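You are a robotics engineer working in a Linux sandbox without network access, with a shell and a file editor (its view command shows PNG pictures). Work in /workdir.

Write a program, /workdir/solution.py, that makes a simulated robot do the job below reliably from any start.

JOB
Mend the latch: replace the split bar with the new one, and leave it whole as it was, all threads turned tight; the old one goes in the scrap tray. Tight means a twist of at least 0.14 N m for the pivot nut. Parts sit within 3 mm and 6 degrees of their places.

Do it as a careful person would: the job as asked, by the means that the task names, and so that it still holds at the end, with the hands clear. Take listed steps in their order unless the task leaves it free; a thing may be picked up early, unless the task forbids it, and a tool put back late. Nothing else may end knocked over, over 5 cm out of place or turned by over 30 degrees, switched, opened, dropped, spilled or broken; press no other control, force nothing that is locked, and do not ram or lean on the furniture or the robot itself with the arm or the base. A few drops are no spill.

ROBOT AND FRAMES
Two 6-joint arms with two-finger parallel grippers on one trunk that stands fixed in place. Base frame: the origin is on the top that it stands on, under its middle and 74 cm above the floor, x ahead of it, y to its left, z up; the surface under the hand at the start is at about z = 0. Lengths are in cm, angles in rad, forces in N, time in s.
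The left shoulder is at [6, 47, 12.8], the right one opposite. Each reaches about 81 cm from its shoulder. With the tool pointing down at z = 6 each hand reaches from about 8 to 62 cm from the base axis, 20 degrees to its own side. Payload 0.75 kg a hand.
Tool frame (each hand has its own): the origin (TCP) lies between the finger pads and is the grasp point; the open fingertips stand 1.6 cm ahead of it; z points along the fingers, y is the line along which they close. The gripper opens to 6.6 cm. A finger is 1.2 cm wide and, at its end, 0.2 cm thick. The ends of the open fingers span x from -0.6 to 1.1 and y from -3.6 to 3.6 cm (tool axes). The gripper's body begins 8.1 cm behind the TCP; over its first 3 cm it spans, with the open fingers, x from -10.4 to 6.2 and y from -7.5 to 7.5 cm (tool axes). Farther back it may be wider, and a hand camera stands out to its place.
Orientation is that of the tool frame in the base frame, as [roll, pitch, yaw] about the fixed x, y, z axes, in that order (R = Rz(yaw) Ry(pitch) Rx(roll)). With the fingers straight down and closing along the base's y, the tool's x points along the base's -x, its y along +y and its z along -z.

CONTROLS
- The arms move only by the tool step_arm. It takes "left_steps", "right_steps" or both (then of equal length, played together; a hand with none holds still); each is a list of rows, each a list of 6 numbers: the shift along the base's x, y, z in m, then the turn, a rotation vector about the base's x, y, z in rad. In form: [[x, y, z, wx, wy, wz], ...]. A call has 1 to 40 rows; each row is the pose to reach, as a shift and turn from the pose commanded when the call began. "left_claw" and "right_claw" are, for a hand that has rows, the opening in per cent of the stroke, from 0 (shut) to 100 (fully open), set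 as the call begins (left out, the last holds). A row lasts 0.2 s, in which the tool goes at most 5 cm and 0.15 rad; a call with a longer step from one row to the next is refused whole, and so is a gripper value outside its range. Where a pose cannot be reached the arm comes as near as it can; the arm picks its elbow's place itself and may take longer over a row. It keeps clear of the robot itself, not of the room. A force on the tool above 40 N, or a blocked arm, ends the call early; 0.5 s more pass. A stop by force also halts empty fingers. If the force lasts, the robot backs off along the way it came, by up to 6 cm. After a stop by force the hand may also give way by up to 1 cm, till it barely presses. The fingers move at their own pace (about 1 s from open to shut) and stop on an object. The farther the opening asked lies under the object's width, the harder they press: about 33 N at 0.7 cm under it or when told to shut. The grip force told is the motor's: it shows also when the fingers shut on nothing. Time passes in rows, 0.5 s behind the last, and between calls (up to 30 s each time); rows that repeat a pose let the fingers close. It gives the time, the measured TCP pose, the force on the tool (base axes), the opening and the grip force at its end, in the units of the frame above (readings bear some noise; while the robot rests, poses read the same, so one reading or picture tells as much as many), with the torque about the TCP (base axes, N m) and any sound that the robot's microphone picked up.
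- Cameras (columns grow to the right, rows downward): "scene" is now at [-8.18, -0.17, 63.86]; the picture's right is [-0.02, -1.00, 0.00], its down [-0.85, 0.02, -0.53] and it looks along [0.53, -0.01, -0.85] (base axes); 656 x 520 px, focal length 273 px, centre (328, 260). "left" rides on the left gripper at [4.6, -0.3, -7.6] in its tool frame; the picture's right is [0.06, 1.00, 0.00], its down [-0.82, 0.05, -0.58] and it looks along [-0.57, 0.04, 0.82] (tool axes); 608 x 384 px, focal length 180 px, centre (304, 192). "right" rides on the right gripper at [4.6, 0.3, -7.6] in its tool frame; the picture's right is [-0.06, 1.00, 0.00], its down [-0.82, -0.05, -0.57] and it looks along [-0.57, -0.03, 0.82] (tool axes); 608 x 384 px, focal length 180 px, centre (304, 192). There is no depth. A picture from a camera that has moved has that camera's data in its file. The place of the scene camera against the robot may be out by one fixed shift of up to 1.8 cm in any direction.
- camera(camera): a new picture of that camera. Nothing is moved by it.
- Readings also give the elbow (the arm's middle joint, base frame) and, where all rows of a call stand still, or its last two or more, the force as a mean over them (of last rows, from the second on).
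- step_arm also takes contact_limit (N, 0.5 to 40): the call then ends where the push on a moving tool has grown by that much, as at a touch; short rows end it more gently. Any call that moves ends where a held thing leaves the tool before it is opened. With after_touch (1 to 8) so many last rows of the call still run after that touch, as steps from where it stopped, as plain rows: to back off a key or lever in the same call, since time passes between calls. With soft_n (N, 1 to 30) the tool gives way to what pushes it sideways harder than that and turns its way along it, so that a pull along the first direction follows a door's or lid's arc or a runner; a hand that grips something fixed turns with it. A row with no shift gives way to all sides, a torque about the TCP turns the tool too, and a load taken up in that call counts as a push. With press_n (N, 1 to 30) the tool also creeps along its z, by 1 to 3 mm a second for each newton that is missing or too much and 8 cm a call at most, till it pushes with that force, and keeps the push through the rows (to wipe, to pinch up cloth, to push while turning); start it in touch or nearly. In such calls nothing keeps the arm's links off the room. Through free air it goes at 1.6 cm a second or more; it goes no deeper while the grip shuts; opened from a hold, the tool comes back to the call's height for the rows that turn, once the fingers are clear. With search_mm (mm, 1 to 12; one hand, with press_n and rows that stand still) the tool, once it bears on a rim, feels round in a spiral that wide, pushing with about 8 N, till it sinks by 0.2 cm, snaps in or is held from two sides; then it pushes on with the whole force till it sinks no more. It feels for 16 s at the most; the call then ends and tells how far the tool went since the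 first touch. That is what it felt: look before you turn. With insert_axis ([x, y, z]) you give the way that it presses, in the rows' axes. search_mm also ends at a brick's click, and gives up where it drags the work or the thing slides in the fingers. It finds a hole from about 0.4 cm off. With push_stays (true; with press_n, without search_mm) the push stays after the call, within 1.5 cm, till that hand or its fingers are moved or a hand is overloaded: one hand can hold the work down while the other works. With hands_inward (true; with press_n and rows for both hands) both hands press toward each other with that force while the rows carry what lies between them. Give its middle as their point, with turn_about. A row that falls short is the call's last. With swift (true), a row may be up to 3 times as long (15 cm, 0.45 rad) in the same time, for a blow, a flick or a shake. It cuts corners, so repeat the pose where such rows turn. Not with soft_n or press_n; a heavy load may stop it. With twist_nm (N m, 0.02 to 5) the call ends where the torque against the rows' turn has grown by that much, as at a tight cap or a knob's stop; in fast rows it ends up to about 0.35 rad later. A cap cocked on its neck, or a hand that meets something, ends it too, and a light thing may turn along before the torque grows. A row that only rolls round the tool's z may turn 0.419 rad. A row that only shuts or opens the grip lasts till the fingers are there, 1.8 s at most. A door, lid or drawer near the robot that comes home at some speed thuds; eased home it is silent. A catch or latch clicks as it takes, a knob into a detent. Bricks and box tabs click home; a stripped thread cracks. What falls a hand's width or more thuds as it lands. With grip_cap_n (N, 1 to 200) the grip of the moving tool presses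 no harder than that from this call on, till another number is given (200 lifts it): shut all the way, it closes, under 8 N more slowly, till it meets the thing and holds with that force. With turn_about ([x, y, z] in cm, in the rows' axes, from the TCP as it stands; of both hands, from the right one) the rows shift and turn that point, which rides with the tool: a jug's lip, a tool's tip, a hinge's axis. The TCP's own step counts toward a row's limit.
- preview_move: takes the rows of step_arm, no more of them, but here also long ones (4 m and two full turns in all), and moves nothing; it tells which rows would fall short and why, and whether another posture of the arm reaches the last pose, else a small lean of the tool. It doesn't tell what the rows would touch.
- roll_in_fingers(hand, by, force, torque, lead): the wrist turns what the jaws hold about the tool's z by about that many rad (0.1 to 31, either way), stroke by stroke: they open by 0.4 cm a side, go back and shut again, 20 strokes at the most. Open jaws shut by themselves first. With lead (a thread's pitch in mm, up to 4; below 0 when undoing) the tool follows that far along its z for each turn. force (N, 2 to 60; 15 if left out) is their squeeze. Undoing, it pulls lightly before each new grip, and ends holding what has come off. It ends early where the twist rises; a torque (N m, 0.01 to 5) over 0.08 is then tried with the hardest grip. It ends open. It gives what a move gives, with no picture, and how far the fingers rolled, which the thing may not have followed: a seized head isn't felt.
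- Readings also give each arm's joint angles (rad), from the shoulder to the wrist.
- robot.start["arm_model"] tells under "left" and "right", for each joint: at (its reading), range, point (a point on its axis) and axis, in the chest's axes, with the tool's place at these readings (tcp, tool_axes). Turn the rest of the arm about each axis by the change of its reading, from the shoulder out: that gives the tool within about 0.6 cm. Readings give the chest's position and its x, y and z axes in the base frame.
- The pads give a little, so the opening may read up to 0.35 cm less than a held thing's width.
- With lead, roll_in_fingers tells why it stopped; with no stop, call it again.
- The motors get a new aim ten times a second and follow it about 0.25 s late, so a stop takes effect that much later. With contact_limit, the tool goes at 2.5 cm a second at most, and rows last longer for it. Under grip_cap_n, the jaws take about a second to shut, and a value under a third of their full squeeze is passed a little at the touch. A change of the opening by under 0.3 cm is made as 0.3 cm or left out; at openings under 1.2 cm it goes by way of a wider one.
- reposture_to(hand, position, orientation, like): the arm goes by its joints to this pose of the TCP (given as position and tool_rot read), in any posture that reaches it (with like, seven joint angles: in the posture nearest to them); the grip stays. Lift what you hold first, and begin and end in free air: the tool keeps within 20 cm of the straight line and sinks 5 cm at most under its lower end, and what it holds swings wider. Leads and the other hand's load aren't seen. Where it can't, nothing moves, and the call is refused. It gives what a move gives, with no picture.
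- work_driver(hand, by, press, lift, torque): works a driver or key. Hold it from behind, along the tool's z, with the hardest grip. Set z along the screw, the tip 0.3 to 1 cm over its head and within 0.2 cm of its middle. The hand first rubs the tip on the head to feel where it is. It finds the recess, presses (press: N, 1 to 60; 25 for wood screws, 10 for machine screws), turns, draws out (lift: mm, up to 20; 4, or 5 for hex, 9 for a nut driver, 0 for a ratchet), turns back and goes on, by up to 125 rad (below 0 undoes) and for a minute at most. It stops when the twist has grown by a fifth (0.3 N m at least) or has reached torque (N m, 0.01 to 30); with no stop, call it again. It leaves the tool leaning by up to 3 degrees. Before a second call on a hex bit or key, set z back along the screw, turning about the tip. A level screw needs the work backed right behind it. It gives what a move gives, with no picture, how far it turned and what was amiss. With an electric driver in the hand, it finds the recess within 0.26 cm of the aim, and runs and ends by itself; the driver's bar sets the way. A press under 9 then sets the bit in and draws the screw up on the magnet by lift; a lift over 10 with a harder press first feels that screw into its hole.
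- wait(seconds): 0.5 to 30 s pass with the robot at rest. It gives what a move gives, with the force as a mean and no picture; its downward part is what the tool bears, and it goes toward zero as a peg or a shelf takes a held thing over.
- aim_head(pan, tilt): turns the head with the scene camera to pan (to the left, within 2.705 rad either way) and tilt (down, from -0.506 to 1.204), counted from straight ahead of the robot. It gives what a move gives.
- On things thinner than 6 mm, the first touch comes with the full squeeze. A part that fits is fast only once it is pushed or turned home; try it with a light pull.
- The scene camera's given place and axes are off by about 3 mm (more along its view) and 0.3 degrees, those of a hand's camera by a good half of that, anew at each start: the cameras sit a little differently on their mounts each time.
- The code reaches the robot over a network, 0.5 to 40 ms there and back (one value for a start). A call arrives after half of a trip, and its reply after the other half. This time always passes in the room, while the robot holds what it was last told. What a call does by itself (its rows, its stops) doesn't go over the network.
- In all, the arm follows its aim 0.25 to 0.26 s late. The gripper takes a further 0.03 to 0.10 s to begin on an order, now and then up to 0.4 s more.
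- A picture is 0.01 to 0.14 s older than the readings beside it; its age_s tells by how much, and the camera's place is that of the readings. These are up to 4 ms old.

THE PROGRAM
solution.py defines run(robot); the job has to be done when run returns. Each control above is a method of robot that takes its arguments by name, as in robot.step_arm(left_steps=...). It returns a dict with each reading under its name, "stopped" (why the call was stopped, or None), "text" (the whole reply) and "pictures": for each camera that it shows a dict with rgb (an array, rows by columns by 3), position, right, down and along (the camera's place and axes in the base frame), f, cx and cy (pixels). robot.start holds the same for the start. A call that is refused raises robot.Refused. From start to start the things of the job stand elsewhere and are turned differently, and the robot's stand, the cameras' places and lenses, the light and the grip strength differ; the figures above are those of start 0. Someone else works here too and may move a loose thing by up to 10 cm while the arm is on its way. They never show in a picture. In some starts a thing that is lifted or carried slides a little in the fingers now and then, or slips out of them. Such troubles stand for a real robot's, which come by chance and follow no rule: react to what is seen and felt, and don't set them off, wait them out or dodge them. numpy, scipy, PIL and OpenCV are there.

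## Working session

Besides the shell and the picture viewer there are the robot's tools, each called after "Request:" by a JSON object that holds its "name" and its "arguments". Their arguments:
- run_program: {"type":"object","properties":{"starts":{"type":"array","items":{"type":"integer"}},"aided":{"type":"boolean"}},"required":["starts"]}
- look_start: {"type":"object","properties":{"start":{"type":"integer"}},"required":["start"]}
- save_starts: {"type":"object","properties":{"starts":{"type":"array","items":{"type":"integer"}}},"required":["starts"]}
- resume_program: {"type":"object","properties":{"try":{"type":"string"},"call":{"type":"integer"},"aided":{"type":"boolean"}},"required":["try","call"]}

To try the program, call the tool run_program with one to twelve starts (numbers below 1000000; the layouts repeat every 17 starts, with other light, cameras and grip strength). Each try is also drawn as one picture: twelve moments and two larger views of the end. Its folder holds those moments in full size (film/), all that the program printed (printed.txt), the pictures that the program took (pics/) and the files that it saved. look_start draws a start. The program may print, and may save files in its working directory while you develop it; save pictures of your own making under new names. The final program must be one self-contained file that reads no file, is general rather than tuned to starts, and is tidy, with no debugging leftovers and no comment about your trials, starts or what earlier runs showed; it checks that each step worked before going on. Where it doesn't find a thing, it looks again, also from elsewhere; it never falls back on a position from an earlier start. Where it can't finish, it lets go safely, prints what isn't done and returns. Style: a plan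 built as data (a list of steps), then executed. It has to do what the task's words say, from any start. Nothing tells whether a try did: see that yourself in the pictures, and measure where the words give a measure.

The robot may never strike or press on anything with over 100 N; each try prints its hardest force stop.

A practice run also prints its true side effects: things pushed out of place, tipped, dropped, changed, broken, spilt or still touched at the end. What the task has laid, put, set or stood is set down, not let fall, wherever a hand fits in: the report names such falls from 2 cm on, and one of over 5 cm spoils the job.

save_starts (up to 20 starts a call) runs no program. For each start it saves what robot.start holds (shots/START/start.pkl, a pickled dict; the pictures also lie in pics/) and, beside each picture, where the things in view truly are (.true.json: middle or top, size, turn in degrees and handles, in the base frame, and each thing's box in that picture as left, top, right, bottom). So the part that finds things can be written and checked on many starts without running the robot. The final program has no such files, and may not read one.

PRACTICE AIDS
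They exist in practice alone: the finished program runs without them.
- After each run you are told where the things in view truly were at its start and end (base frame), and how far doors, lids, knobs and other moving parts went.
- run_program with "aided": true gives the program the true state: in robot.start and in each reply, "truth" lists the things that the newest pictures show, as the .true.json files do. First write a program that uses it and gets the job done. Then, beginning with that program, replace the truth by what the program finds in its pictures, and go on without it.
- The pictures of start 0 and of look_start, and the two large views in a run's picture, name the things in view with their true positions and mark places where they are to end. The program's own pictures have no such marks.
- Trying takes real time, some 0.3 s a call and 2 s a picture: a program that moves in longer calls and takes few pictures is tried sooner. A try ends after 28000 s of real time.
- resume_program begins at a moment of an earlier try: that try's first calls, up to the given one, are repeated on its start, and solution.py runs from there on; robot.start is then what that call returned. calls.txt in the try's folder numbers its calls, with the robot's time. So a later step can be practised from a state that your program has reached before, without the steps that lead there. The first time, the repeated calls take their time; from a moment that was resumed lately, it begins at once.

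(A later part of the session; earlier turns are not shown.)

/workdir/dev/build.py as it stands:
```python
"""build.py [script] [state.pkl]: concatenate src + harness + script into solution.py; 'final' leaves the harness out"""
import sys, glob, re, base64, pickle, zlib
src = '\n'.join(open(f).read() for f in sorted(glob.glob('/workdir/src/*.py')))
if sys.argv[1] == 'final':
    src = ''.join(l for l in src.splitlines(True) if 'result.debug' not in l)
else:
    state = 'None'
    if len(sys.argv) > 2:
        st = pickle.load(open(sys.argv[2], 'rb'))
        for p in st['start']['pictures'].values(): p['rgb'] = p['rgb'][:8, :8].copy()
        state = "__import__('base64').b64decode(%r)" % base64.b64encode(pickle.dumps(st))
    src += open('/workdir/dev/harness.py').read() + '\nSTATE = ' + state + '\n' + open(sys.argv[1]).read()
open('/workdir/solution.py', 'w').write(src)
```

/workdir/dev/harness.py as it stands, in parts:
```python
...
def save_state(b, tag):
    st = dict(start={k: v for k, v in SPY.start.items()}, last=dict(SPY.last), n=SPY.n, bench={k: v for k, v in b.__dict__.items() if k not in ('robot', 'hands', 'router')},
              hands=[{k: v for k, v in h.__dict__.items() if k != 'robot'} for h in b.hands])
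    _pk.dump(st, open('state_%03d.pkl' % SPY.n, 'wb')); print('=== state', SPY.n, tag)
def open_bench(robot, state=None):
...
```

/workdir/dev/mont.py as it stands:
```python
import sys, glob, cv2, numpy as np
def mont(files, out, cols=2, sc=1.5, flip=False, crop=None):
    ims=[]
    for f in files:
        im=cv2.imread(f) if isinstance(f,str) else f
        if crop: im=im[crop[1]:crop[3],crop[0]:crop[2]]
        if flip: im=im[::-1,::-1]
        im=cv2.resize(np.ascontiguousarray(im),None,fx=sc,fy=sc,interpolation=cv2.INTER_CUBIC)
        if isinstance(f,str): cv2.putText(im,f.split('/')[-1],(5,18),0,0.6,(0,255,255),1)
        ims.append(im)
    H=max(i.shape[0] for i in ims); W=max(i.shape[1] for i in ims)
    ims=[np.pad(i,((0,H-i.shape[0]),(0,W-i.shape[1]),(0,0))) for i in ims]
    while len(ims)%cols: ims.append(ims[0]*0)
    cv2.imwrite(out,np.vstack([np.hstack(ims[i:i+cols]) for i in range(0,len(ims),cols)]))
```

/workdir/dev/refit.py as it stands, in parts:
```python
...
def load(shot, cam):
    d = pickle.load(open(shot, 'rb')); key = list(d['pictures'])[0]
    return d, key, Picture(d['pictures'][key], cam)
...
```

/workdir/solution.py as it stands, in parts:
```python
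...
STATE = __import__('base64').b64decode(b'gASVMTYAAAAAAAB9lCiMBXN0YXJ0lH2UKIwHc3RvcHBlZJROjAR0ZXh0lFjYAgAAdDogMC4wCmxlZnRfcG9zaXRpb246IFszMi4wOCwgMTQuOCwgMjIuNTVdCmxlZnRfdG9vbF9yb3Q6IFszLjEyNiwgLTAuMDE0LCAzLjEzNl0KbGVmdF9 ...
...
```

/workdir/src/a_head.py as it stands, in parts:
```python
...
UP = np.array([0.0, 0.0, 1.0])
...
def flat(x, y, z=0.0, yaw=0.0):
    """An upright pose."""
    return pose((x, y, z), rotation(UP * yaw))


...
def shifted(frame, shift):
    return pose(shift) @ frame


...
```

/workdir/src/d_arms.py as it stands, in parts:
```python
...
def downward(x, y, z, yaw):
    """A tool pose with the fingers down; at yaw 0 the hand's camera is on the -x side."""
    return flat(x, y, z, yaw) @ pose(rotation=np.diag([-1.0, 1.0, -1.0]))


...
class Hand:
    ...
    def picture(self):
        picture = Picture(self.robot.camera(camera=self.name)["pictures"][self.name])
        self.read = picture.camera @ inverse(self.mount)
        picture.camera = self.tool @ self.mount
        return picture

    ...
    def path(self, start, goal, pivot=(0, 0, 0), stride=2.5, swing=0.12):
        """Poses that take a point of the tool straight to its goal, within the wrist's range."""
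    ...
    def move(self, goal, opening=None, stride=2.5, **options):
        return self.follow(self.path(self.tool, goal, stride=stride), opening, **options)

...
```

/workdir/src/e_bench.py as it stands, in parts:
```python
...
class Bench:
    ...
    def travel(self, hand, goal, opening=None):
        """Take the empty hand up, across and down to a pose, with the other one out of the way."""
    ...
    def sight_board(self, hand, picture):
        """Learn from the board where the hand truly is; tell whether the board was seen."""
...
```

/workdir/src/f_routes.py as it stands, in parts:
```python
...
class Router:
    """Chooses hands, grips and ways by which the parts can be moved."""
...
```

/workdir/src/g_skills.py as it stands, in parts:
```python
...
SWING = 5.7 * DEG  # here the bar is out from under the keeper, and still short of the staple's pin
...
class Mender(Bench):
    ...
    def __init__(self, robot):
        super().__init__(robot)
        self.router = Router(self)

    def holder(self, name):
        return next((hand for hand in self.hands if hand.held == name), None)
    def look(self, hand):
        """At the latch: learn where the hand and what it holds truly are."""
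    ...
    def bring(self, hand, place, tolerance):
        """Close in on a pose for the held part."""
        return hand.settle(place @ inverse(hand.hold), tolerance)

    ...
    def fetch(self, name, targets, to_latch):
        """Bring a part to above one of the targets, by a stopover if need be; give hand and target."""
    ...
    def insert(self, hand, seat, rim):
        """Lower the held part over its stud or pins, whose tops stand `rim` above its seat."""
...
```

```bash
cd /workdir && grep -E "camera|old bar|new bar|state" runs/012_start1/printed.txt | cut -c1-250 | sed -n 14,80p
```

```text
     fit16 old bar sup 0.95 ext 100 at [37.65  5.3   6.45] yaw 5.7 tilt 0.7 change [-0.01 -0.01 -0.01] [ 0.05  0.12 -0.1 ]
#112 camera left new bar[14.8, 13.3, 2.0] y68.0 t0 staple[32.4, 1.0, 3.6] y180.0 t0 nut[32.4, 21.0, 3.5] y-51.0 t0 split bar[21.2, 0.8, 2.0] y-110.0 t0
     fit18 old bar sup 0.97 ext 107 at [20.26 -0.13 -0.21] yaw -19.9 tilt 0.3 change [ 0.36 -0.07 -0.1 ] [ 0.29 -0.18 -0.12]
#115 camera right new bar[14.8, 13.3, 2.0] y68.0 t0 staple[32.4, 1.0, 3.6] y180.0 t0 nut[32.4, 21.0, 3.5] y-51.0 t0 split bar[21.2, 0.8, 2.0] y-110.0 t0
     fit20 old bar sup 0.92 ext 90 at [20.15 -0.24 -0.09] yaw -20.1 tilt 0.5 change [-0.07 -0.14  0.12] [ 0.21  0.06 -0.19]
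#119 camera right new bar[14.8, 13.3, 2.0] y68.0 t0 staple[32.4, 1.0, 3.6] y180.0 t0 nut[32.4, 21.0, 3.5] y-51.0 t0 split bar[21.2, 0.8, 2.0] y-110.0 t0
     fit22 old bar sup 0.92 ext 95 at [20.14 -0.22 -0.07] yaw -20.2 tilt 0.5 change [-0.02  0.    0.02] [-0.06 -0.03 -0.12]
#125 camera right new bar[14.8, 13.3, 2.0] y68.0 t0 staple[32.4, 1.0, 3.6] y180.0 t0 nut[32.4, 21.0, 3.5] y-51.0 t0 split bar[21.3, 0.9, 8.6] y-109.0 t1
     fit24 old bar sup 0.89 ext 86 at [20.22 -0.    6.5 ] yaw -19.6 tilt 0.6 change [-0.11 -0.1   0.04] [ 0.3  -0.07 -0.01]
=== state 126 over tray
#127 camera right new bar[14.8, 13.3, 2.0] y68.0 t0 staple[32.4, 1.0, 3.6] y180.0 t0 nut[32.4, 21.0, 3.5] y-51.0 t0 split bar[37.2, -21.9, 10.0] y180.0 t3
     fit25 old bar sup 0.96 ext 96 at [ 35.6  -22.6    7.91] yaw -89.8 tilt 1.4 change [ 0.06  0.02 -0.04] [-0.21  0.06 -0.06]
#134 camera right new bar[14.8, 13.3, 2.0] y68.0 t0 staple[32.4, 1.0, 3.6] y180.0 t0 nut[32.4, 21.0, 3.5] y-51.0 t0 split bar[36.6, -22.0, 2.4] y180.0 t0
     fit28 old bar sup 0.97 ext 99 at [ 35.35 -22.98   0.68] yaw -90.5 tilt 0.8 change [0.35 0.53 0.38] [ 1.73 -0.35 -0.88]
=== state 134 scrapped
#137 camera left new bar[14.8, 13.3, 2.0] y68.0 t0 staple[32.4, 1.0, 3.6] y180.0 t0 nut[32.4, 21.0, 3.5] y-51.0 t0 split bar[36.6, -22.0, 2.4] y180.0 t0
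     fit30 new bar sup 0.93 ext 95 at [13.81 12.    0.24] yaw 158.3 tilt 1.0 change [-0.17  0.49  0.22] [ 0.8  -0.59  0.4 ]
#141 camera left new bar[14.8, 13.3, 2.0] y68.0 t0 staple[32.4, 1.0, 3.6] y180.0 t0 nut[32.4, 21.0, 3.5] y-51.0 t0 split bar[36.6, -22.0, 2.4] y180.0 t0
     fit32 new bar sup 0.93 ext 104 at [13.9  12.11  0.06] yaw 158.3 tilt 0.8 change [-0.04 -0.14 -0.17] [-0.46 -0.16  0.01]
#145 camera left new bar[15.0, 13.3, 8.5] y68.0 t0 staple[32.4, 1.0, 3.6] y180.0 t0 nut[32.4, 21.0, 3.5] y-51.0 t0 split bar[36.6, -22.0, 2.4] y180.0 t0
     fit34 new bar sup 0.96 ext 93 at [14.21 12.22  6.35] yaw 158.4 tilt 0.8 change [-0.27 -0.29  0.32] [ 0.25 -0.86 -0.29]
#147 camera left new bar[39.0, 6.3, 8.7] y-84.0 t4 staple[32.4, 1.0, 3.6] y180.0 t0 nut[32.4, 21.0, 3.5] y-51.0 t0 split bar[36.6, -22.0, 2.4] y180.0 t0
     fit36 new bar sup 0.92 ext 87 at [37.82  5.52  6.68] yaw 5.6 tilt 4.1 change [-0.01 -0.02  0.  ] [ 0.3   0.38 -0.03]
=== state 147 over stud
```

```bash
cd /workdir && ls runs/012_start1 | tr '\n' ' '; cat shots/1/pics/*left.true.json 2>/dev/null | head -60; ls shots shots/1
```

```text
calls.txt film film.png fit_001.jpg fit_001.pkl fit_002.jpg fit_002.pkl fit_003.jpg fit_003.pkl fit_004.jpg fit_004.pkl fit_005.jpg fit_005.pkl fit_006.jpg fit_006.pkl fit_007.jpg fit_007.pkl fit_008.jpg fit_008.pkl fit_009.jpg fit_009.pkl fit_010.jpg fit_010.pkl fit_011.jpg fit_011.pkl fit_012.jpg fit_012.pkl fit_013.jpg fit_013.pkl fit_014.jpg fit_014.pkl fit_015.jpg fit_015.pkl fit_016.jpg fit_016.pkl fit_017.jpg fit_017.pkl fit_018.jpg fit_018.pkl fit_019.jpg fit_019.pkl fit_020.jpg fit_020.pkl fit_021.jpg fit_021.pkl fit_022.jpg fit_022.pkl fit_023.jpg fit_023.pkl fit_024.jpg fit_024.pkl fit_025.jpg fit_025.pkl fit_026.jpg fit_026.pkl fit_027.jpg fit_027.pkl fit_028.jpg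 fit_028.pkl fit_029.jpg fit_029.pkl fit_030.jpg fit_030.pkl fit_031.jpg fit_031.pkl fit_032.jpg fit_032.pkl fit_033.jpg fit_033.pkl fit_034.jpg fit_034.pkl fit_035.jpg fit_035.pkl fit_036.jpg fit_036.pkl pics printed.txt shot_076.pkl shot_079.pkl shot_085.pkl shot_087.pkl shot_092.pkl shot_094.pkl shot_097.pkl shot_102.pkl shot_104.pkl shot_106.pkl shot_112.pkl shot_115.pkl shot_119.pkl shot_125.pkl shot_127.pkl shot_134.pkl shot_137.pkl shot_141.pkl shot_145.pkl shot_147.pkl solution.py state_092.pkl state_126.pkl state_134.pkl state_147.pkl {"time_s": 0.0, "things": [{"name": "new bar", "centre": [14.8, 13.3, 2.0], "size": [27.0, 2.8, 4.0], "yaw": 68.0, "tilt": 0, "foot_top_z": [0.0, 4.0], "box": [363, 0, 384, 10]}, {"name": "latch staple", "centre": [38.3, 2.0, 3.6], "size": [2.4, 8.4, 2.7], "yaw": -90.0, "tilt": 0, "foot_top_z": [2.2, 4.9], "box": [185, 121, 214, 156]}, {"name": "latch keeper", "centre": [35.0, -6.6, 3.6], "size": [2.4, 6.3, 2.7], "yaw": -90.0, "tilt": 0, "foot_top_z": [2.2, 4.9], "box": [106, 101, 154, 153]}, {"name": "pivot nut", "centre": [37.7, 18.0, 4.9], "size": [3.6, 3.6, 2.5], "yaw": -90.0, "tilt": 0, "foot_top_z": [3.7, 6.2], "box": [300, 137, 325, 165]}, {"name": "split bar", "centre": [37.7, 6.0, 4.2], "size": [27.0, 2.8, 4.0], "yaw": -90.0, "tilt": 0, "foot_top_z": [2.2, 6.2], "box": [141, 135, 323, 161]}, {"name": "latch scrap", "top": [36.7, -22.0, 0.4], "size": [9.4, 29.4], "yaw": -90.0}, {"name": "scrap tray", "centre": [36.7, -22.0, 1.5], "size": [10.0, 30.0, 3.0], "yaw": -90.0, "tilt": 0, "foot_top_z": [0.0, 3.0], "box": [0, 2, 110, 177]}, {"name": "latch leaflet", "centre": [58.7, 12.2, 13.3], "size": [42.0, 19.3, 26.5], "yaw": -90.0, "tilt": 0, "foot_top_z": [0.0, 26.5], "box": [123, 198, 426, 384]}, {"name": "front shoe", "centre":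 [24.4, 47.1, 2.5], "size": [5.8, 8.1, 3.3], "yaw": -90.0, "tilt": 0, "foot_top_z": [0.8, 4.1], "box": [507, 0, 608, 87]}, {"name": "shoe spring", "centre": [26.3, 52.9, 1.4], "size": [1.4, 1.4, 1.7], "yaw": -90.0, "tilt": 0, "foot_top_z": [0.6, 2.3], "box": [561, 63, 572, 75]}, {"name": "shoe spring", "centre": [22.5, 52.9, 1.4], "size": [1.4, 1.4, 1.7], "yaw": -90.0, "tilt": 0, "foot_top_z": [0.6, 2.3], "box": [585, 26, 598, 41]}]}shots:
0
1
10
11
12
13
14
15
16
2
3
4
5
6
7
8
9

shots/1:
pics
start.pkl
```

```bash
cd /workdir && grep -vE "^#[0-9]+ [lr] " runs/012_start1/printed.txt | cut -c1-250 | sed -n 14,36p; python3 - <<'E'
import sys; sys.path.insert(0,'dev')
from mont import mont
mont(['runs/012_start1/fit_%03d.jpg'%k for k in (12,16,30,32)],'v/a.png',2,1.0)
E
```

```text
=== state 92 staple aside
#94 camera left new bar[14.8, 13.3, 2.0] y68.0 t0 staple[32.4, 1.0, 3.6] y180.0 t0 nut[32.4, 21.0, 3.5] y-51.0 t0 split bar[37.8, 6.1, 4.2] y-90.0 t0
     fit9 board sup 0.97 ext 172 at [37.02 17.26 -0.05] yaw -0.1 tilt 0.4 change [ 0.17  0.09 -0.06] [ 0.15 -0.39  0.08]
#97 camera left new bar[14.8, 13.3, 2.0] y68.0 t0 staple[32.4, 1.0, 3.6] y180.0 t0 nut[32.4, 21.0, 3.5] y-51.0 t0 split bar[37.8, 6.1, 4.2] y-90.0 t0
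     fit10 board sup 0.98 ext 180 at [36.76 17.16 -0.01] yaw -0.1 tilt 0.1 change [-0.04  0.01 -0.01] [ 0.02 -0.13  0.02]
#102 camera left new bar[14.8, 13.3, 2.0] y68.0 t0 staple[32.4, 1.0, 3.6] y180.0 t0 nut[32.4, 21.0, 3.5] y-51.0 t0 split bar[37.6, 6.1, 4.2] y-90.0 t0
     fit11 board sup 0.95 ext 152 at [36.77 17.16 -0.  ] yaw -0.2 tilt 0.0 change [-0.02  0.02 -0.  ] [-0.02  0.01  0.01]
     fit12 old bar sup 0.82 ext 82 at [36.65  5.21  2.14] yaw -0.2 tilt 0.1 change [ 0.2  -0.32  0.07] [ 0.03  0.18 -0.06]
#104 camera left new bar[14.8, 13.3, 2.0] y68.0 t0 staple[32.4, 1.0, 3.6] y180.0 t0 nut[32.4, 21.0, 3.5] y-51.0 t0 split bar[38.7, 6.1, 4.2] y-85.0 t0
     fit13 board sup 0.95 ext 126 at [36.81 17.09  0.01] yaw -0.2 tilt 0.0 change [ 0.02 -0.06  0.01] [-0.01  0.03 -0.02]
     fit14 old bar sup 0.82 ext 86 at [37.75  5.22  2.15] yaw 5.1 tilt 0.4 change [0. 0. 0.] [-0.02 -0.16  0.11]
#106 camera left new bar[14.8, 13.3, 2.0] y68.0 t0 staple[32.4, 1.0, 3.6] y180.0 t0 nut[32.4, 21.0, 3.5] y-51.0 t0 split bar[38.7, 6.1, 8.5] y-84.0 t1
     fit15 board sup 0.99 ext 121 at [36.81 17.15  0.01] yaw -0.2 tilt 0.1 change [0.04 0.   0.01] [ 0.01  0.1  -0.01]
     fit16 old bar sup 0.95 ext 100 at [37.65  5.3   6.45] yaw 5.7 tilt 0.7 change [-0.01 -0.01 -0.01] [ 0.05  0.12 -0.1 ]
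#112 camera left new bar[14.8, 13.3, 2.0] y68.0 t0 staple[32.4, 1.0, 3.6] y180.0 t0 nut[32.4, 21.0, 3.5] y-51.0 t0 split bar[21.2, 0.8, 2.0] y-110.0 t0
     fit17 board sup 0.84 ext 95 at [36.43 17.11 -0.1 ] yaw -0.2 tilt 0.7 change [-0.28  0.    0.12] [-0.28  0.68 -0.01]
     fit18 old bar sup 0.97 ext 107 at [20.26 -0.13 -0.21] yaw -19.9 tilt 0.3 change [ 0.36 -0.07 -0.1 ] [ 0.29 -0.18 -0.12]
#115 camera right new bar[14.8, 13.3, 2.0] y68.0 t0 staple[32.4, 1.0, 3.6] y180.0 t0 nut[32.4, 21.0, 3.5] y-51.0 t0 split bar[21.2, 0.8, 2.0] y-110.0 t0
     fit19 board sup 0.85 ext 137 at [37.48 18.   -0.1 ] yaw 3.2 tilt 3.5 change [1.55 0.23 0.26] [-2.85 -1.96  3.34]
     fit20 old bar sup 0.92 ext 90 at [20.15 -0.24 -0.09] yaw -20.1 tilt 0.5 change [-0.07 -0.14  0.12] [ 0.21  0.06 -0.19]
#119 camera right new bar[14.8, 13.3, 2.0] y68.0 t0 staple[32.4, 1.0, 3.6] y180.0 t0 nut[32.4, 21.0, 3.5] y-51.0 t0 split bar[21.2, 0.8, 2.0] y-110.0 t0
     fit21 board sup 0.71 ext 130 at [36.79 17.15 -0.02] yaw -0.2 tilt 0.1 change [-0.    0.01 -0.01] [-0.09 -0.08 -0.  ]
     fit22 old bar sup 0.92 ext 95 at [20.14 -0.22 -0.07] yaw -20.2 tilt 0.5 change [-0.02  0.    0.02] [-0.06 -0.03 -0.12]
```

View /workdir/v/a.png

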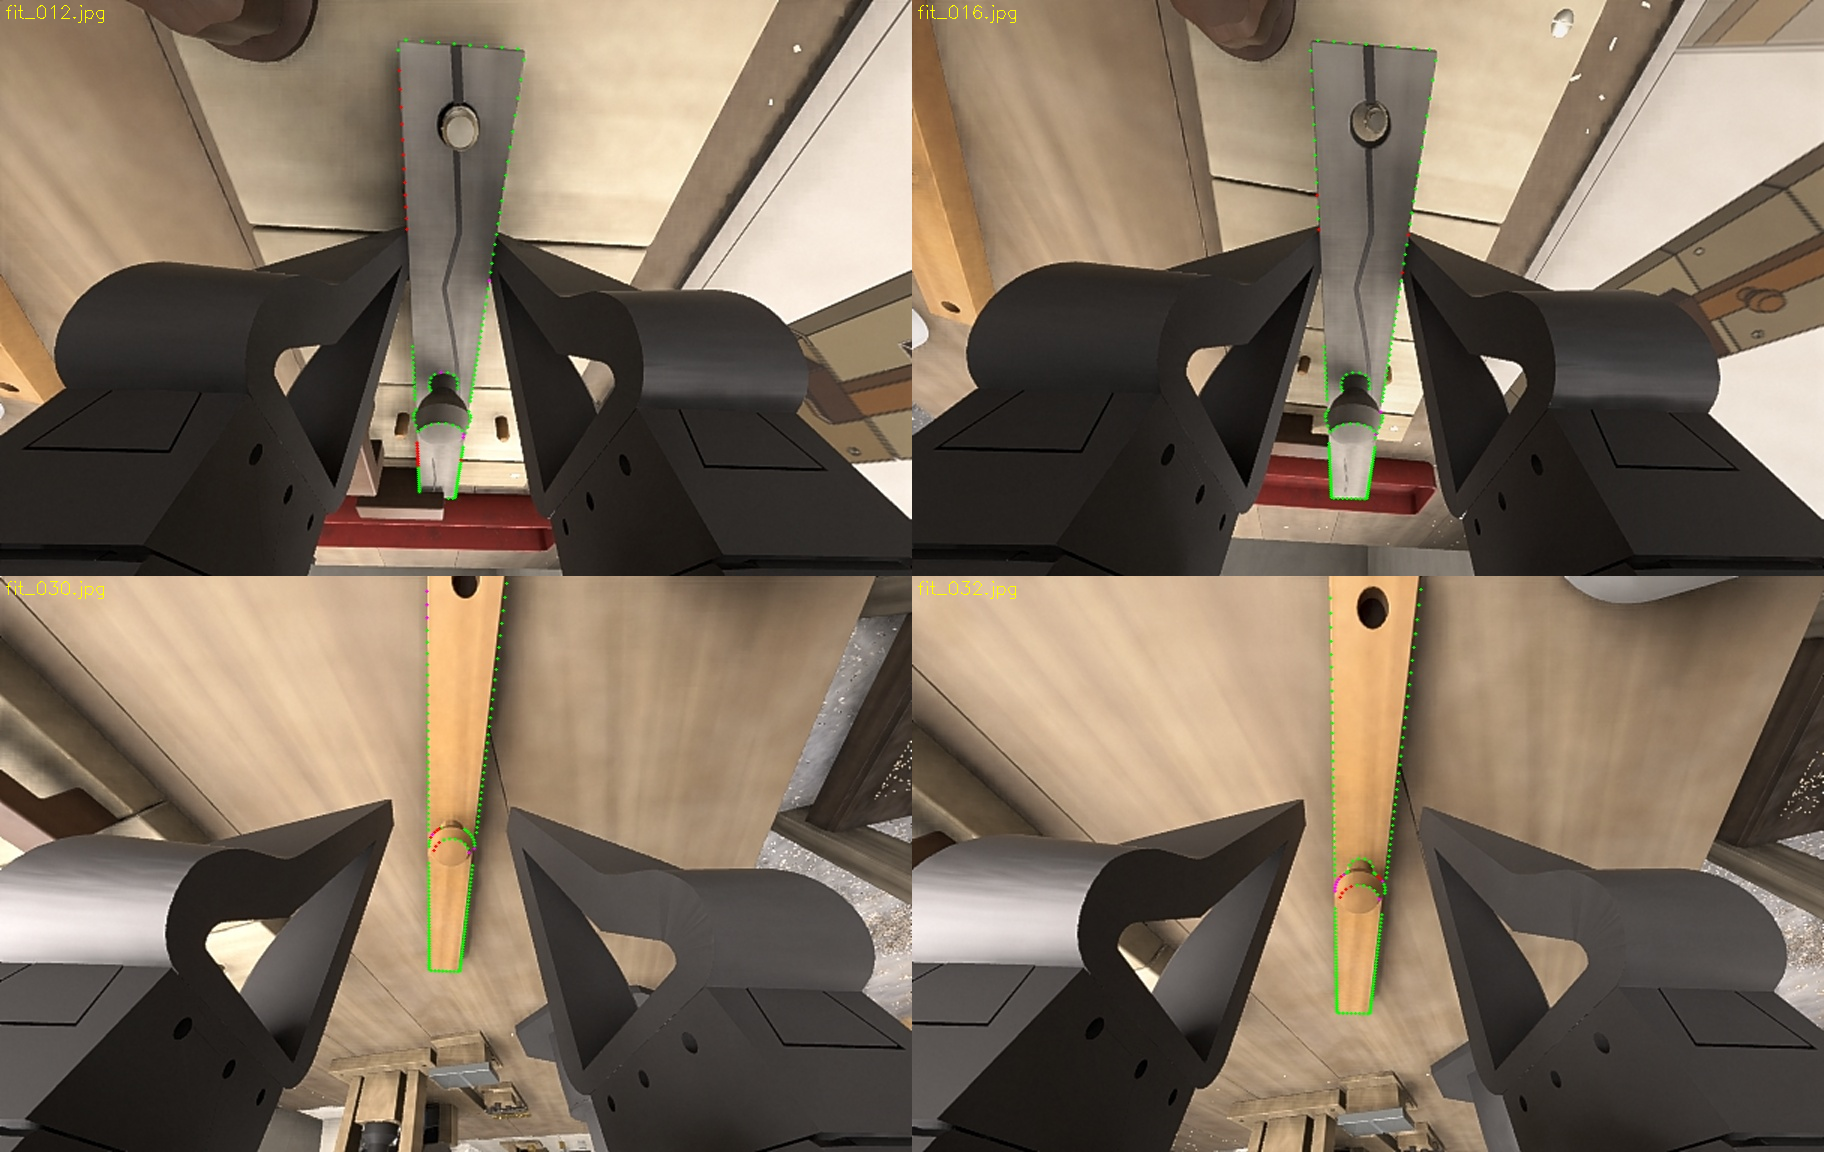

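```bash
cd /workdir && python3 - <<'E'
import sys,pickle,cv2; sys.path.insert(0,'dev')
from mont import mont
ims=[pickle.load(open('runs/013_start1/shot_%03d.pkl'%k,'rb'))['pictures']['left']['rgb'][...,::-1] for k in (169,171,185,203)]
mont(ims,'v/a.png',2,1.5)
for k in (157,159,166,169,203):
    d=pickle.load(open('runs/013_start1/shot_%03d.pkl'%k,'rb'))
    print(k,[t for t in d['truth'] if t['name']=='new bar'])
E
```

```text
157 [{'name': 'new bar', 'centre': [39.0, 5.9, 7.2], 'size': [27.0, 2.8, 4.0], 'yaw': -84.0, 'tilt': 0, 'foot_top_z': [5.2, 9.2]}]
159 [{'name': 'new bar', 'centre': [39.1, 5.7, 5.5], 'size': [27.0, 2.8, 4.0], 'yaw': -84.0, 'tilt': 5, 'foot_top_z': [2.2, 8.7]}]
166 [{'name': 'new bar', 'centre': [37.9, 5.8, 5.4], 'size': [27.0, 2.8, 4.0], 'yaw': -90.0, 'tilt': 5, 'foot_top_z': [2.2, 8.7]}]
169 [{'name': 'new bar', 'centre': [37.9, 5.9, 4.9], 'size': [27.0, 2.8, 4.0], 'yaw': -89.0, 'tilt': 3, 'foot_top_z': [2.2, 7.7]}]
203 [{'name': 'new bar', 'centre': [37.9, 5.9, 4.9], 'size': [27.0, 2.8, 4.0], 'yaw': -89.0, 'tilt': 3, 'foot_top_z': [2.2, 7.7]}]
```

View /workdir/v/a.png

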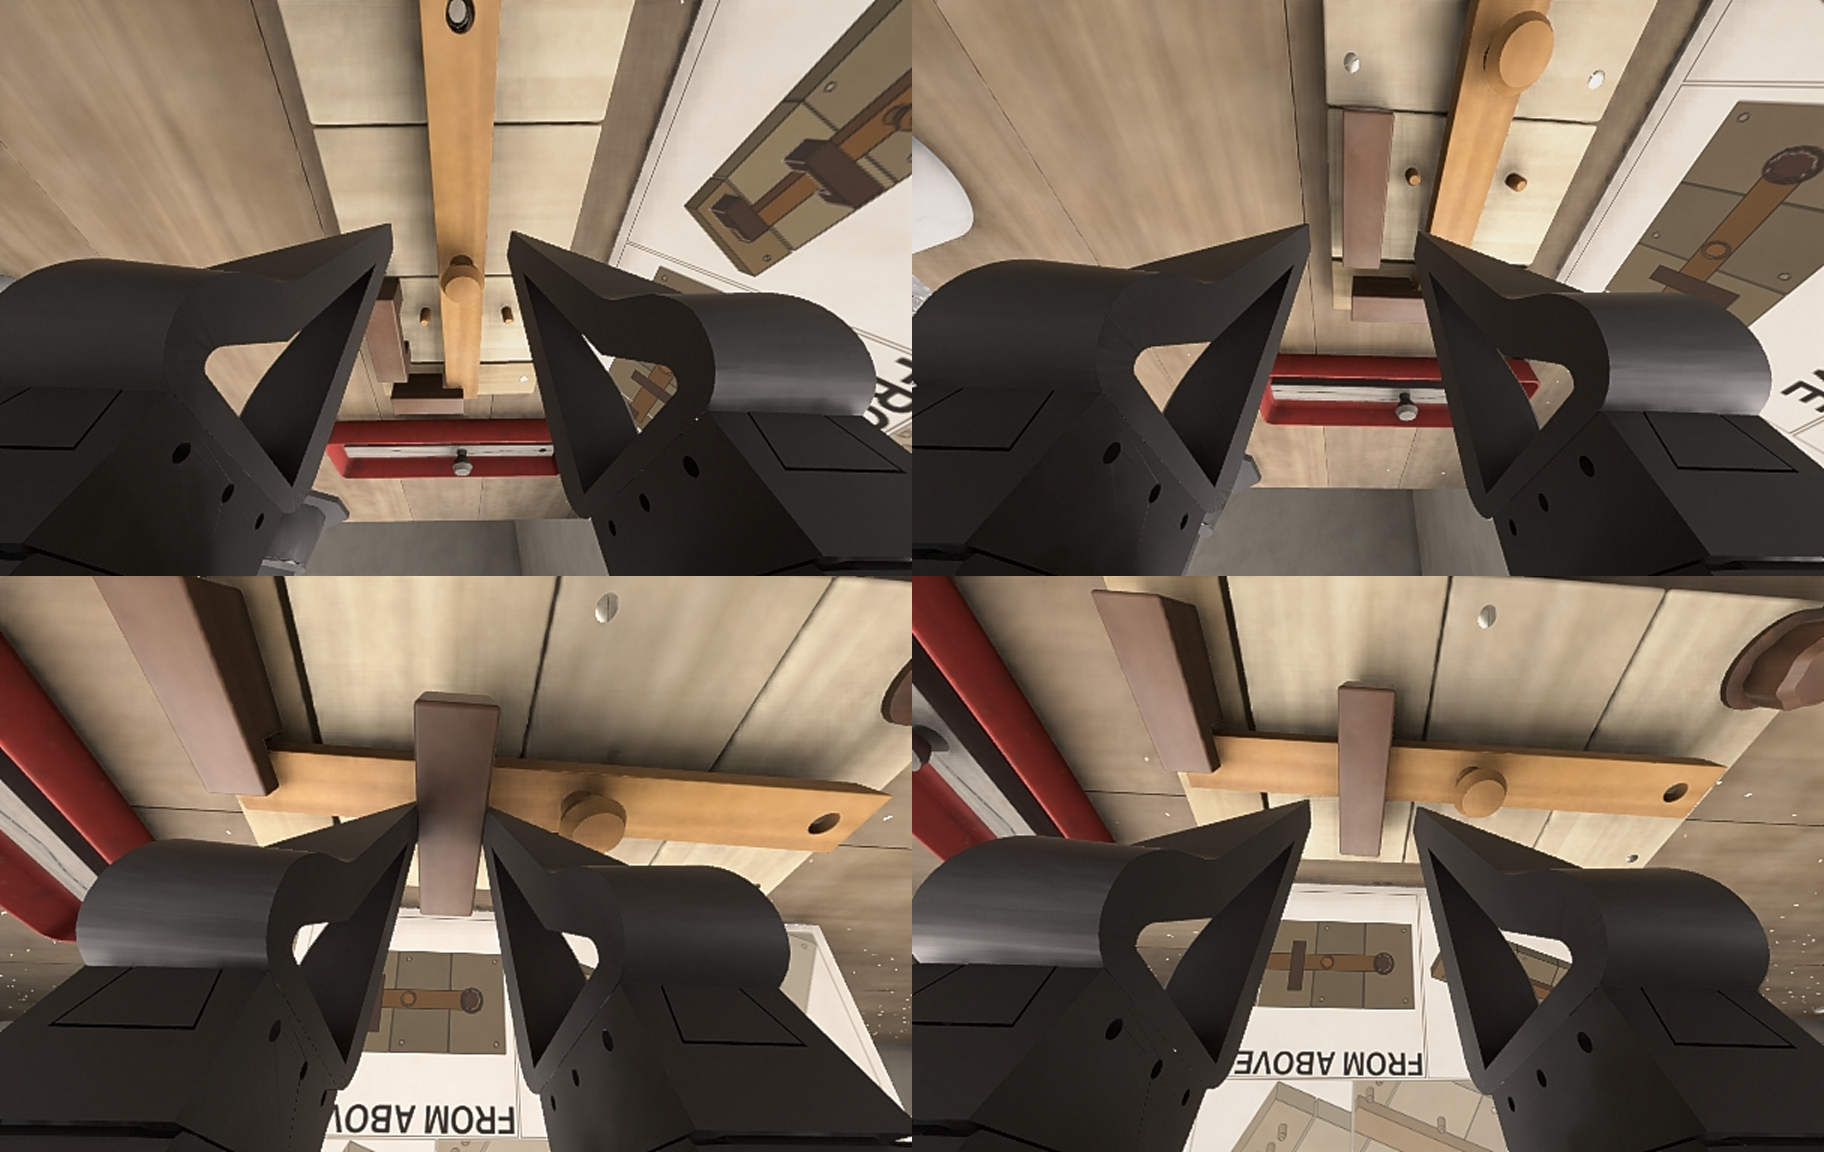

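```bash
cd /workdir && python3 - <<'E'
import re
p='src/g_skills.py'; s=open(p).read()
s=s.replace("        self.router = Router(self)\n","        self.router = Router(self)\n        self.bound = {}\n")
open(p,'w').write(s)
E
cat > dev/x5.py <<'E'
_grips = grips
def grips(name, on_latch):
    if on_latch and name.endswith('bar'):
        return [downward(0, -1.5, 1.85, -np.pi / 2)]
    return _grips(name, on_latch)
def run(robot):
    b = open_bench(robot, STATE)
    board = b.places['board']
    h = b.hands[0]
    b.travel(h, board @ downward(0, -4, 6.5, np.pi / 2), 6.6)
    p = h.picture(); b.sight_board(h, p)
    h.move(board @ downward(0, -1.5, 5.0, np.pi / 2))
    p = h.picture(); b.sight_board(h, p)
    b.travel(h, board @ downward(3.7, -17.5, 5.0, np.pi / 2), 6.6)
    p = h.picture(); b.sight_board(h, p)
    h, t = b.fetch('new bar', [board @ flat(0, 0, 2.2, SWING)], True)
    b.look(h)
    save_state(b, 'over stud')
    for height, tolerance in ((0.9, 0.2), (0.3, 0.1)):
        b.bring(h, shifted(t, UP * (2.5 + height)), tolerance)
        b.look(h)
    save_state(b, 'aligned')
E
python3 dev/build.py dev/x5.py runs/012_start1/state_134.pkl
```

```text
(no output)
```

Request:
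{"name": "resume_program", "arguments": {"try": "012_start1", "call": 134, "aided": true}}

```text
start 1: the program ran to its end; ended at 256 s after 30 calls; force stops 0; side effects: latch bar is still touched; picture: runs/014_start1/film.png
truly, at the start (base frame, cm): new bar middle [14.8, 13.3, 2.0], turned 68.0 degrees; latch staple middle [38.3, 2.0, 3.6], turned -90.0 degrees; latch keeper middle [35.0, -6.6, 3.6], turned -90.0 degrees; pivot nut middle [37.7, 18.0, 4.9], turned -90.0 degrees; split bar middle [37.7, 6.0, 4.2], turned -90.0 degrees; latch scrap top [36.7, -22.0, 0.4], turned -90.0 degrees; scrap tray middle [36.7, -22.0, 1.5], turned -90.0 degrees; latch leaflet middle [58.7, 12.2, 13.3], turned -90.0 degrees; front shoe middle [24.4, 47.1, 2.5], turned -90.0 degrees; shoe spring middle [26.3, 52.9, 1.4], turned -90.0 degrees; shoe spring middle [22.5, 52.9, 1.4], turned -90.0 degrees
truly, at the end (base frame, cm): new bar middle [39.1, 6.0, 7.3], turned -84.0 degrees; latch staple middle [32.4, 1.0, 3.6], turned 180.0 degrees; latch keeper middle [35.0, -6.6, 3.6], turned -90.0 degrees; pivot nut middle [32.4, 21.0, 3.5], turned -51.0 degrees; split bar middle [36.5, -22.1, 2.4], turned 180.0 degrees; latch scrap top [36.7, -22.0, 0.4], turned -90.0 degrees; latch leaflet middle [58.7, 12.2, 13.3], turned -90.0 degrees; scrap tray middle [36.7, -22.0, 1.5], turned -90.0 degrees; front shoe middle [24.4, 47.1, 2.5], turned -90.0 degrees; shoe spring middle [26.3, 52.9, 1.4], turned -90.0 degrees; shoe spring middle [22.5, 52.9, 1.4], turned -90.0 degrees
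.33] yaw 158.2 tilt 2.1 change [-0.15 -0.32  0.29] [-0.08 -0.44  0.16]
#154 l t248 29x[28.19 12.83 -0.9   0.03 -0.17 -2.66]  p [38.2, 15.21, 9.02] r [-3.1, 0.009, 1.707] F [-5.1, 5.0, -0.6] T [0.03, -0.06, 0.07] w 2.74 
#155 camera left new bar[39.6, 5.2, 9.0] y-84.0 t3 staple[32.4, 1.0, 3.6] y180.0 t0 nut[32.4, 21.0, 3.5] y-51.0 t0 split bar[36.5, -22.1, 2.4] y180.0 t0
     fit10 board sup 1.00 ext 118 at [36.74 17.65  0.03] yaw -0.5 tilt 1.7 change [-0.31  0.43  0.03] [ 0.44 -1.62 -0.29]
     fit11 new bar sup 0.94 ext 92 at [38.38  4.29  6.95] yaw 6.0 tilt 2.6 change [-0.02 -0.02  0.01] [-0.35  0.05  0.05]
=== state 155 over stud
#156 l t250 2x[-0.41  0.99 -1.58 -0.01 -0.05 -0.01]  p [37.87, 16.0, 6.86] r [-3.135, 0.025, 1.695] F [5.7, -5.7, -1.4] T [0.13, 0.06, 0.07] w 2.74 
#157 l t250 2x[-0.13  0.06  0.6  -0.01 -0.    0.01]  p [37.75, 15.99, 7.26] r [-3.135, 0.03, 1.697] F [4.9, -5.1, -2.7] T [0.06, -0.04, -0.04] w 2.74 
#158 camera left new bar[39.0, 6.0, 7.4] y-85.0 t0 staple[32.4, 1.0, 3.6] y180.0 t0 nut[32.4, 21.0, 3.5] y-51.0 t0 split bar[36.5, -22.1, 2.4] y180.0 t0
     fit12 board sup 0.99 ext 119 at [36.77 17.13  0.04] yaw -0.2 tilt 0.5 change [-0.08 -0.01  0.05] [-0.02 -0.49 -0.03]
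     fit13 new bar sup 0.96 ext 94 at [38.01  5.06  5.37] yaw 5.4 tilt 0.6 change [ 0.   -0.   -0.01] [-0.27  0.03 -0.04]
#159 l t252 2x[-0.38 -0.13 -0.4  -0.   -0.01 -0.01]  p [37.63, 16.09, 7.06] r [3.141, 0.03, 1.696] F [6.7, -5.9, -1.1] T [0.12, 0.08, -0.06] w 2.74 
#160 l t253 2x[ 0.21  0.23 -1.07  0.01  0.02  0.  ]  p [37.56, 16.11, 6.66] r [-3.141, 0.038, 1.695] F [1.6, -2.5, 0.5] T [0.14, 0.06, 0.06] w 2.74 
#161 l t254 2x[ 0.2  -0.08  0.26  0.   -0.    0.01]  p [37.47, 16.23, 6.65] r [-3.138, 0.033, 1.695] F [-3.5, 2.4, -1.9] T [0.02, -0.01, -0.07] w 2.74 
#162 l t255 2x[ 0.26 -0.2   0.25 -0.   -0.    0.  ]  p [37.74, 16.12, 7.1] r [3.138, 0.034, 1.695] F [-5.6, 4.8, -1.1] T [0.0, -0.02, -0.01] w 2.74 
#163 l t256 2x[-0.02 -0.09 -0.2  -0.    0.    0.  ]  p [37.83, 15.99, 7.05] r [3.136, 0.042, 1.702] F [-3.6, 3.3, -0.4] T [0.16, 0.03, -0.09] w 2.74 
#164 camera left new bar[39.1, 6.0, 7.3] y-84.0 t1 staple[32.4, 1.0, 3.6] y180.0 t0 nut[32.4, 21.0, 3.5] y-51.0 t0 split bar[36.5, -22.1, 2.4] y180.0 t0
     fit14 board sup 0.99 ext 113 at [36.77 17.15 -0.  ] yaw -0.2 tilt 0.0 change [-0.02  0.01  0.  ] [-0.03 -0.02  0.01]
     fit15 new bar sup 0.96 ext 93 at [38.18  5.02  5.28] yaw 5.7 tilt 0.5 change [ 0. -0.  0.] [-0.12  0.05 -0.  ]
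=== state 164 aligned
```

```bash
cd /workdir && cut -c1-260 runs/014_start1/printed.txt | head -36; python3 - <<'E'
import sys,pickle,cv2,glob; sys.path.insert(0,'dev')
from mont import mont
fs=sorted(glob.glob('runs/014_start1/shot_*.pkl')); print(fs)
ims=[pickle.load(open(f,'rb'))['pictures']['left']['rgb'][...,::-1] for f in fs[:3]+fs[-1:]]
mont(ims,'v/a.png',2,3.5,crop=(190,0,420,190))
E
```

```text
#135 r t216 10x[-10.78 -13.55  17.29   0.01   0.01   0.  ]  p [25.22, -35.26, 25.52] r [-3.1, 0.007, -3.079] F [2.9, 3.1, 3.0] T [0.02, -0.11, -0.06] w 4.29 
#136 l t220 18x[ 12.61 -22.71 -19.98  -0.05   0.09   1.56] {'left_claw': 100.0} p [37.04, 13.55, 6.29] r [-3.141, -0.044, -1.546] F [0.8, 0.3, 2.3] T [0.05, 0.05, 0.03] w 6.59 
#137 camera left new bar[14.8, 13.3, 2.0] y68.0 t0 staple[32.4, 1.0, 3.6] y180.0 t0 nut[32.4, 21.0, 3.5] y-51.0 t0 split bar[36.5, -22.1, 2.4] y180.0 t0
     fit1 board sup 1.00 ext 96 at [37.48 17.23 -0.11] yaw -0.0 tilt 1.2 change [ 0.59  0.02 -0.15] [ 0.56 -1.1   0.14]
#138 l t222 3x[ 1.03  2.66 -0.74 -0.   -0.04  0.01]  p [37.53, 15.97, 4.5] r [-3.126, -0.035, -1.541] F [5.4, -5.8, -2.0] T [0.01, 0.07, 0.07] w 6.59 
#139 camera left new bar[14.8, 13.3, 2.0] y68.0 t0 staple[32.4, 1.0, 3.6] y180.0 t0 nut[32.4, 21.0, 3.5] y-51.0 t0 split bar[36.5, -22.1, 2.4] y180.0 t0
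     fit2 board sup 1.00 ext 106 at [36.81 17.16  0.01] yaw -0.2 tilt 0.1 change [0.02 0.02 0.  ] [ 0.04 -0.13  0.01]
#140 l t225 10x[  3.51 -16.3    0.41  -0.    -0.01  -0.  ] {'left_claw': 100.0} p [41.17, -0.1, 3.93] r [-3.119, -0.026, -1.547] F [9.4, -12.7, 0.4] T [0.02, 0.08, -0.07] w 6.59 
#141 camera left new bar[14.8, 13.3, 2.0] y68.0 t0 staple[32.4, 1.0, 3.6] y180.0 t0 nut[32.4, 21.0, 3.5] y-51.0 t0 split bar[36.5, -22.1, 2.4] y180.0 t0
     fit3 board sup 0.68 ext 148 at [36.8  17.05  0.05] yaw -0.4 tilt 0.4 change [-0.02 -0.1   0.06] [-0.12  0.42 -0.19]
#142 l t226 13x[-30.55   3.2    2.89   0.01  -0.01  -0.39] {'left_claw': 65.15151515151516} p [41.05, 0.04, 9.51] r [-3.127, -0.014, -1.546] F [-2.9, 4.0, 0.3] T [0.03, -0.03, -0.1] w 4.29 
#143 camera left new bar[14.8, 13.3, 2.0] y68.0 t0 staple[32.4, 1.0, 3.6] y180.0 t0 nut[32.4, 21.0, 3.5] y-51.0 t0 split bar[36.5, -22.1, 2.4] y180.0 t0
     fit4 board sup 0.81 ext 178 at [37.22 16.48  0.24] yaw -0.6 tilt 0.6 change [ 0.3  -0.59  0.42] [-0.6  -0.01 -0.44]
     fit5 new bar sup 0.99 ext 33 at [13.55 12.64 -0.22] yaw 156.3 tilt 0.4 change [ 0.31 -0.01 -0.24] [-0.3  -0.2  -1.56]
#144 l t230 14x[-30.51   2.98  -3.42  -0.03  -0.02  -0.42]  p [11.01, 2.98, 6.36] r [-3.086, -0.044, -1.961] F [1.7, -7.8, -1.7] T [0.1, 0.07, -0.04] w 4.29 
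#145 l t231 2x[-0.63 -0.25 -0.94  0.02  0.01 -0.  ]  p [10.46, 2.91, 6.03] r [-3.098, -0.035, -1.962] F [0.0, 5.6, 0.7] T [-0.05, 0.0, -0.09] w 4.29 
#146 l t232 2x[-0.08 -0.18 -0.61  0.01  0.   -0.  ]  p [10.46, 2.79, 5.41] r [-3.103, -0.026, -1.962] F [-0.2, 7.0, 0.8] T [-0.05, -0.04, -0.07] w 4.29 
#147 camera left new bar[14.8, 13.3, 2.0] y68.0 t0 staple[32.4, 1.0, 3.6] y180.0 t0 nut[32.4, 21.0, 3.5] y-51.0 t0 split bar[36.5, -22.1, 2.4] y180.0 t0
     fit6 board sup 0.85 ext 15 at [36.33 17.11 -1.33] yaw -0.3 tilt 2.2 change [-0.28  0.   -0.35] [ 0.31  2.2  -0.14]
     fit7 new bar sup 0.91 ext 92 at [12.87 12.8  -0.36] yaw 158.4 tilt 0.9 change [ 0.69  0.13 -0.14] [1.21 0.2  2.07]
#148 l t235 3x[-0.29  0.39 -3.81 -0.01  0.01  0.04] {'contact_limit': 20} p [9.87, 2.97, 2.05] r [-3.1, -0.054, -1.925] F [1.5, 0.3, 1.6] T [-0.01, 0.03, -0.06] w 4.29 
#149 l t236 2x[ 0.36 -0.2  -0.03  0.01 -0.   -0.  ]  p [9.88, 3.05, 1.67] r [-3.108, -0.037, -1.932] F [-0.2, 6.9, 0.7] T [-0.07, -0.01, 0.04] w 4.29 
#150 l t237 2x[ 0.2  -0.49  1.23 -0.03 -0.    0.01]  p [9.98, 2.92, 1.75] r [-3.101, -0.042, -1.925] F [-0.1, -2.5, -3.1] T [0.05, 0.04, -0.06] w 4.29 
#151 l t238 1x[0. 0. 0. 0. 0. 0.] {'left_claw': 0.0} p [10.08, 2.91, 1.8] r [-3.103, -0.046, -1.92] F [0.0, -2.4, 0.2] T [0.01, -0.03, -0.01] w 2.74 
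#152 l t241 13x[-0.01  0.12  7.19 -0.    0.   -0.  ]  p [10.13, 2.78, 8.95] r [-3.105, -0.042, -1.914] F [-0.8, 0.0, -4.6] T [-0.15, -0.01, 0.03] w 2.74 
#153 camera left new bar[14.8, 13.3, 9.2] y69.0 t0 staple[32.4, 1.0, 3.6] y180.0 t0 nut[32.4, 21.0, 3.5] y-51.0 t0 split bar[36.5, -22.1, 2.4] y180.0 t0
     fit8 board sup 0.83 ext 56 at [35.99 17.65 -1.68] yaw 0.5 tilt 2.5 change [-0.23  0.19 -0.46] [-0.04  2.53  0.67]
     fit9 new bar sup 0.91 ext 89 at [13.4  12.58  7.33] yaw 158.2 tilt 2.1 change [-0.15 -0.32  0.29] [-0.08 -0.44  0.16]
#154 l t248 29x[28.19 12.83 -0.9   0.03 -0.17 -2.66]  p [38.2, 15.21, 9.02] r [-3.1, 0.009, 1.707] F [-5.1, 5.0, -0.6] T [0.03, -0.06, 0.07] w 2.74 
#155 camera left new bar[39.6, 5.2, 9.0] y-84.0 t3 staple[32.4, 1.0, 3.6] y180.0 t0 nut[32.4, 21.0, 3.5] y-51.0 t0 split bar[36.5, -22.1, 2.4] y180.0 t0
     fit10 board sup 1.00 ext 118 at [36.74 17.65  0.03] yaw -0.5 tilt 1.7 change [-0.31  0.43  0.03] [ 0.44 -1.62 -0.29]
     fit11 new bar sup 0.94 ext 92 at [38.38  4.29  6.95] yaw 6.0 tilt 2.6 change [-0.02 -0.02  0.01] [-0.35  0.05  0.05]
=== state 155 over stud
#156 l t250 2x[-0.41  0.99 -1.58 -0.01 -0.05 -0.01]  p [37.87, 16.0, 6.86] r [-3.135, 0.025, 1.695] F [5.7, -5.7, -1.4] T [0.13, 0.06, 0.07] w 2.74 
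#157 l t250 2x[-0.13  0.06  0.6  -0.01 -0.    0.01]  p [37.75, 15.99, 7.26] r [-3.135, 0.03, 1.697] F [4.9, -5.1, -2.7] T [0.06, -0.04, -0.04] w 2.74 
#158 camera left new bar[39.0, 6.0, 7.4] y-85.0 t0 staple[32.4, 1.0, 3.6] y180.0 t0 nut[32.4, 21.0, 3.5] y-51.0 t0 split bar[36.5, -22.1, 2.4] y180.0 t0
['runs/014_start1/shot_137.pkl', 'runs/014_start1/shot_139.pkl', 'runs/014_start1/shot_141.pkl', 'runs/014_start1/shot_143.pkl', 'runs/014_start1/shot_147.pkl', 'runs/014_start1/shot_153.pkl', 'runs/014_start1/shot_155.pkl', 'runs/014_start1/shot_158.pkl', 'runs/014_start1/shot_164.pkl']
```

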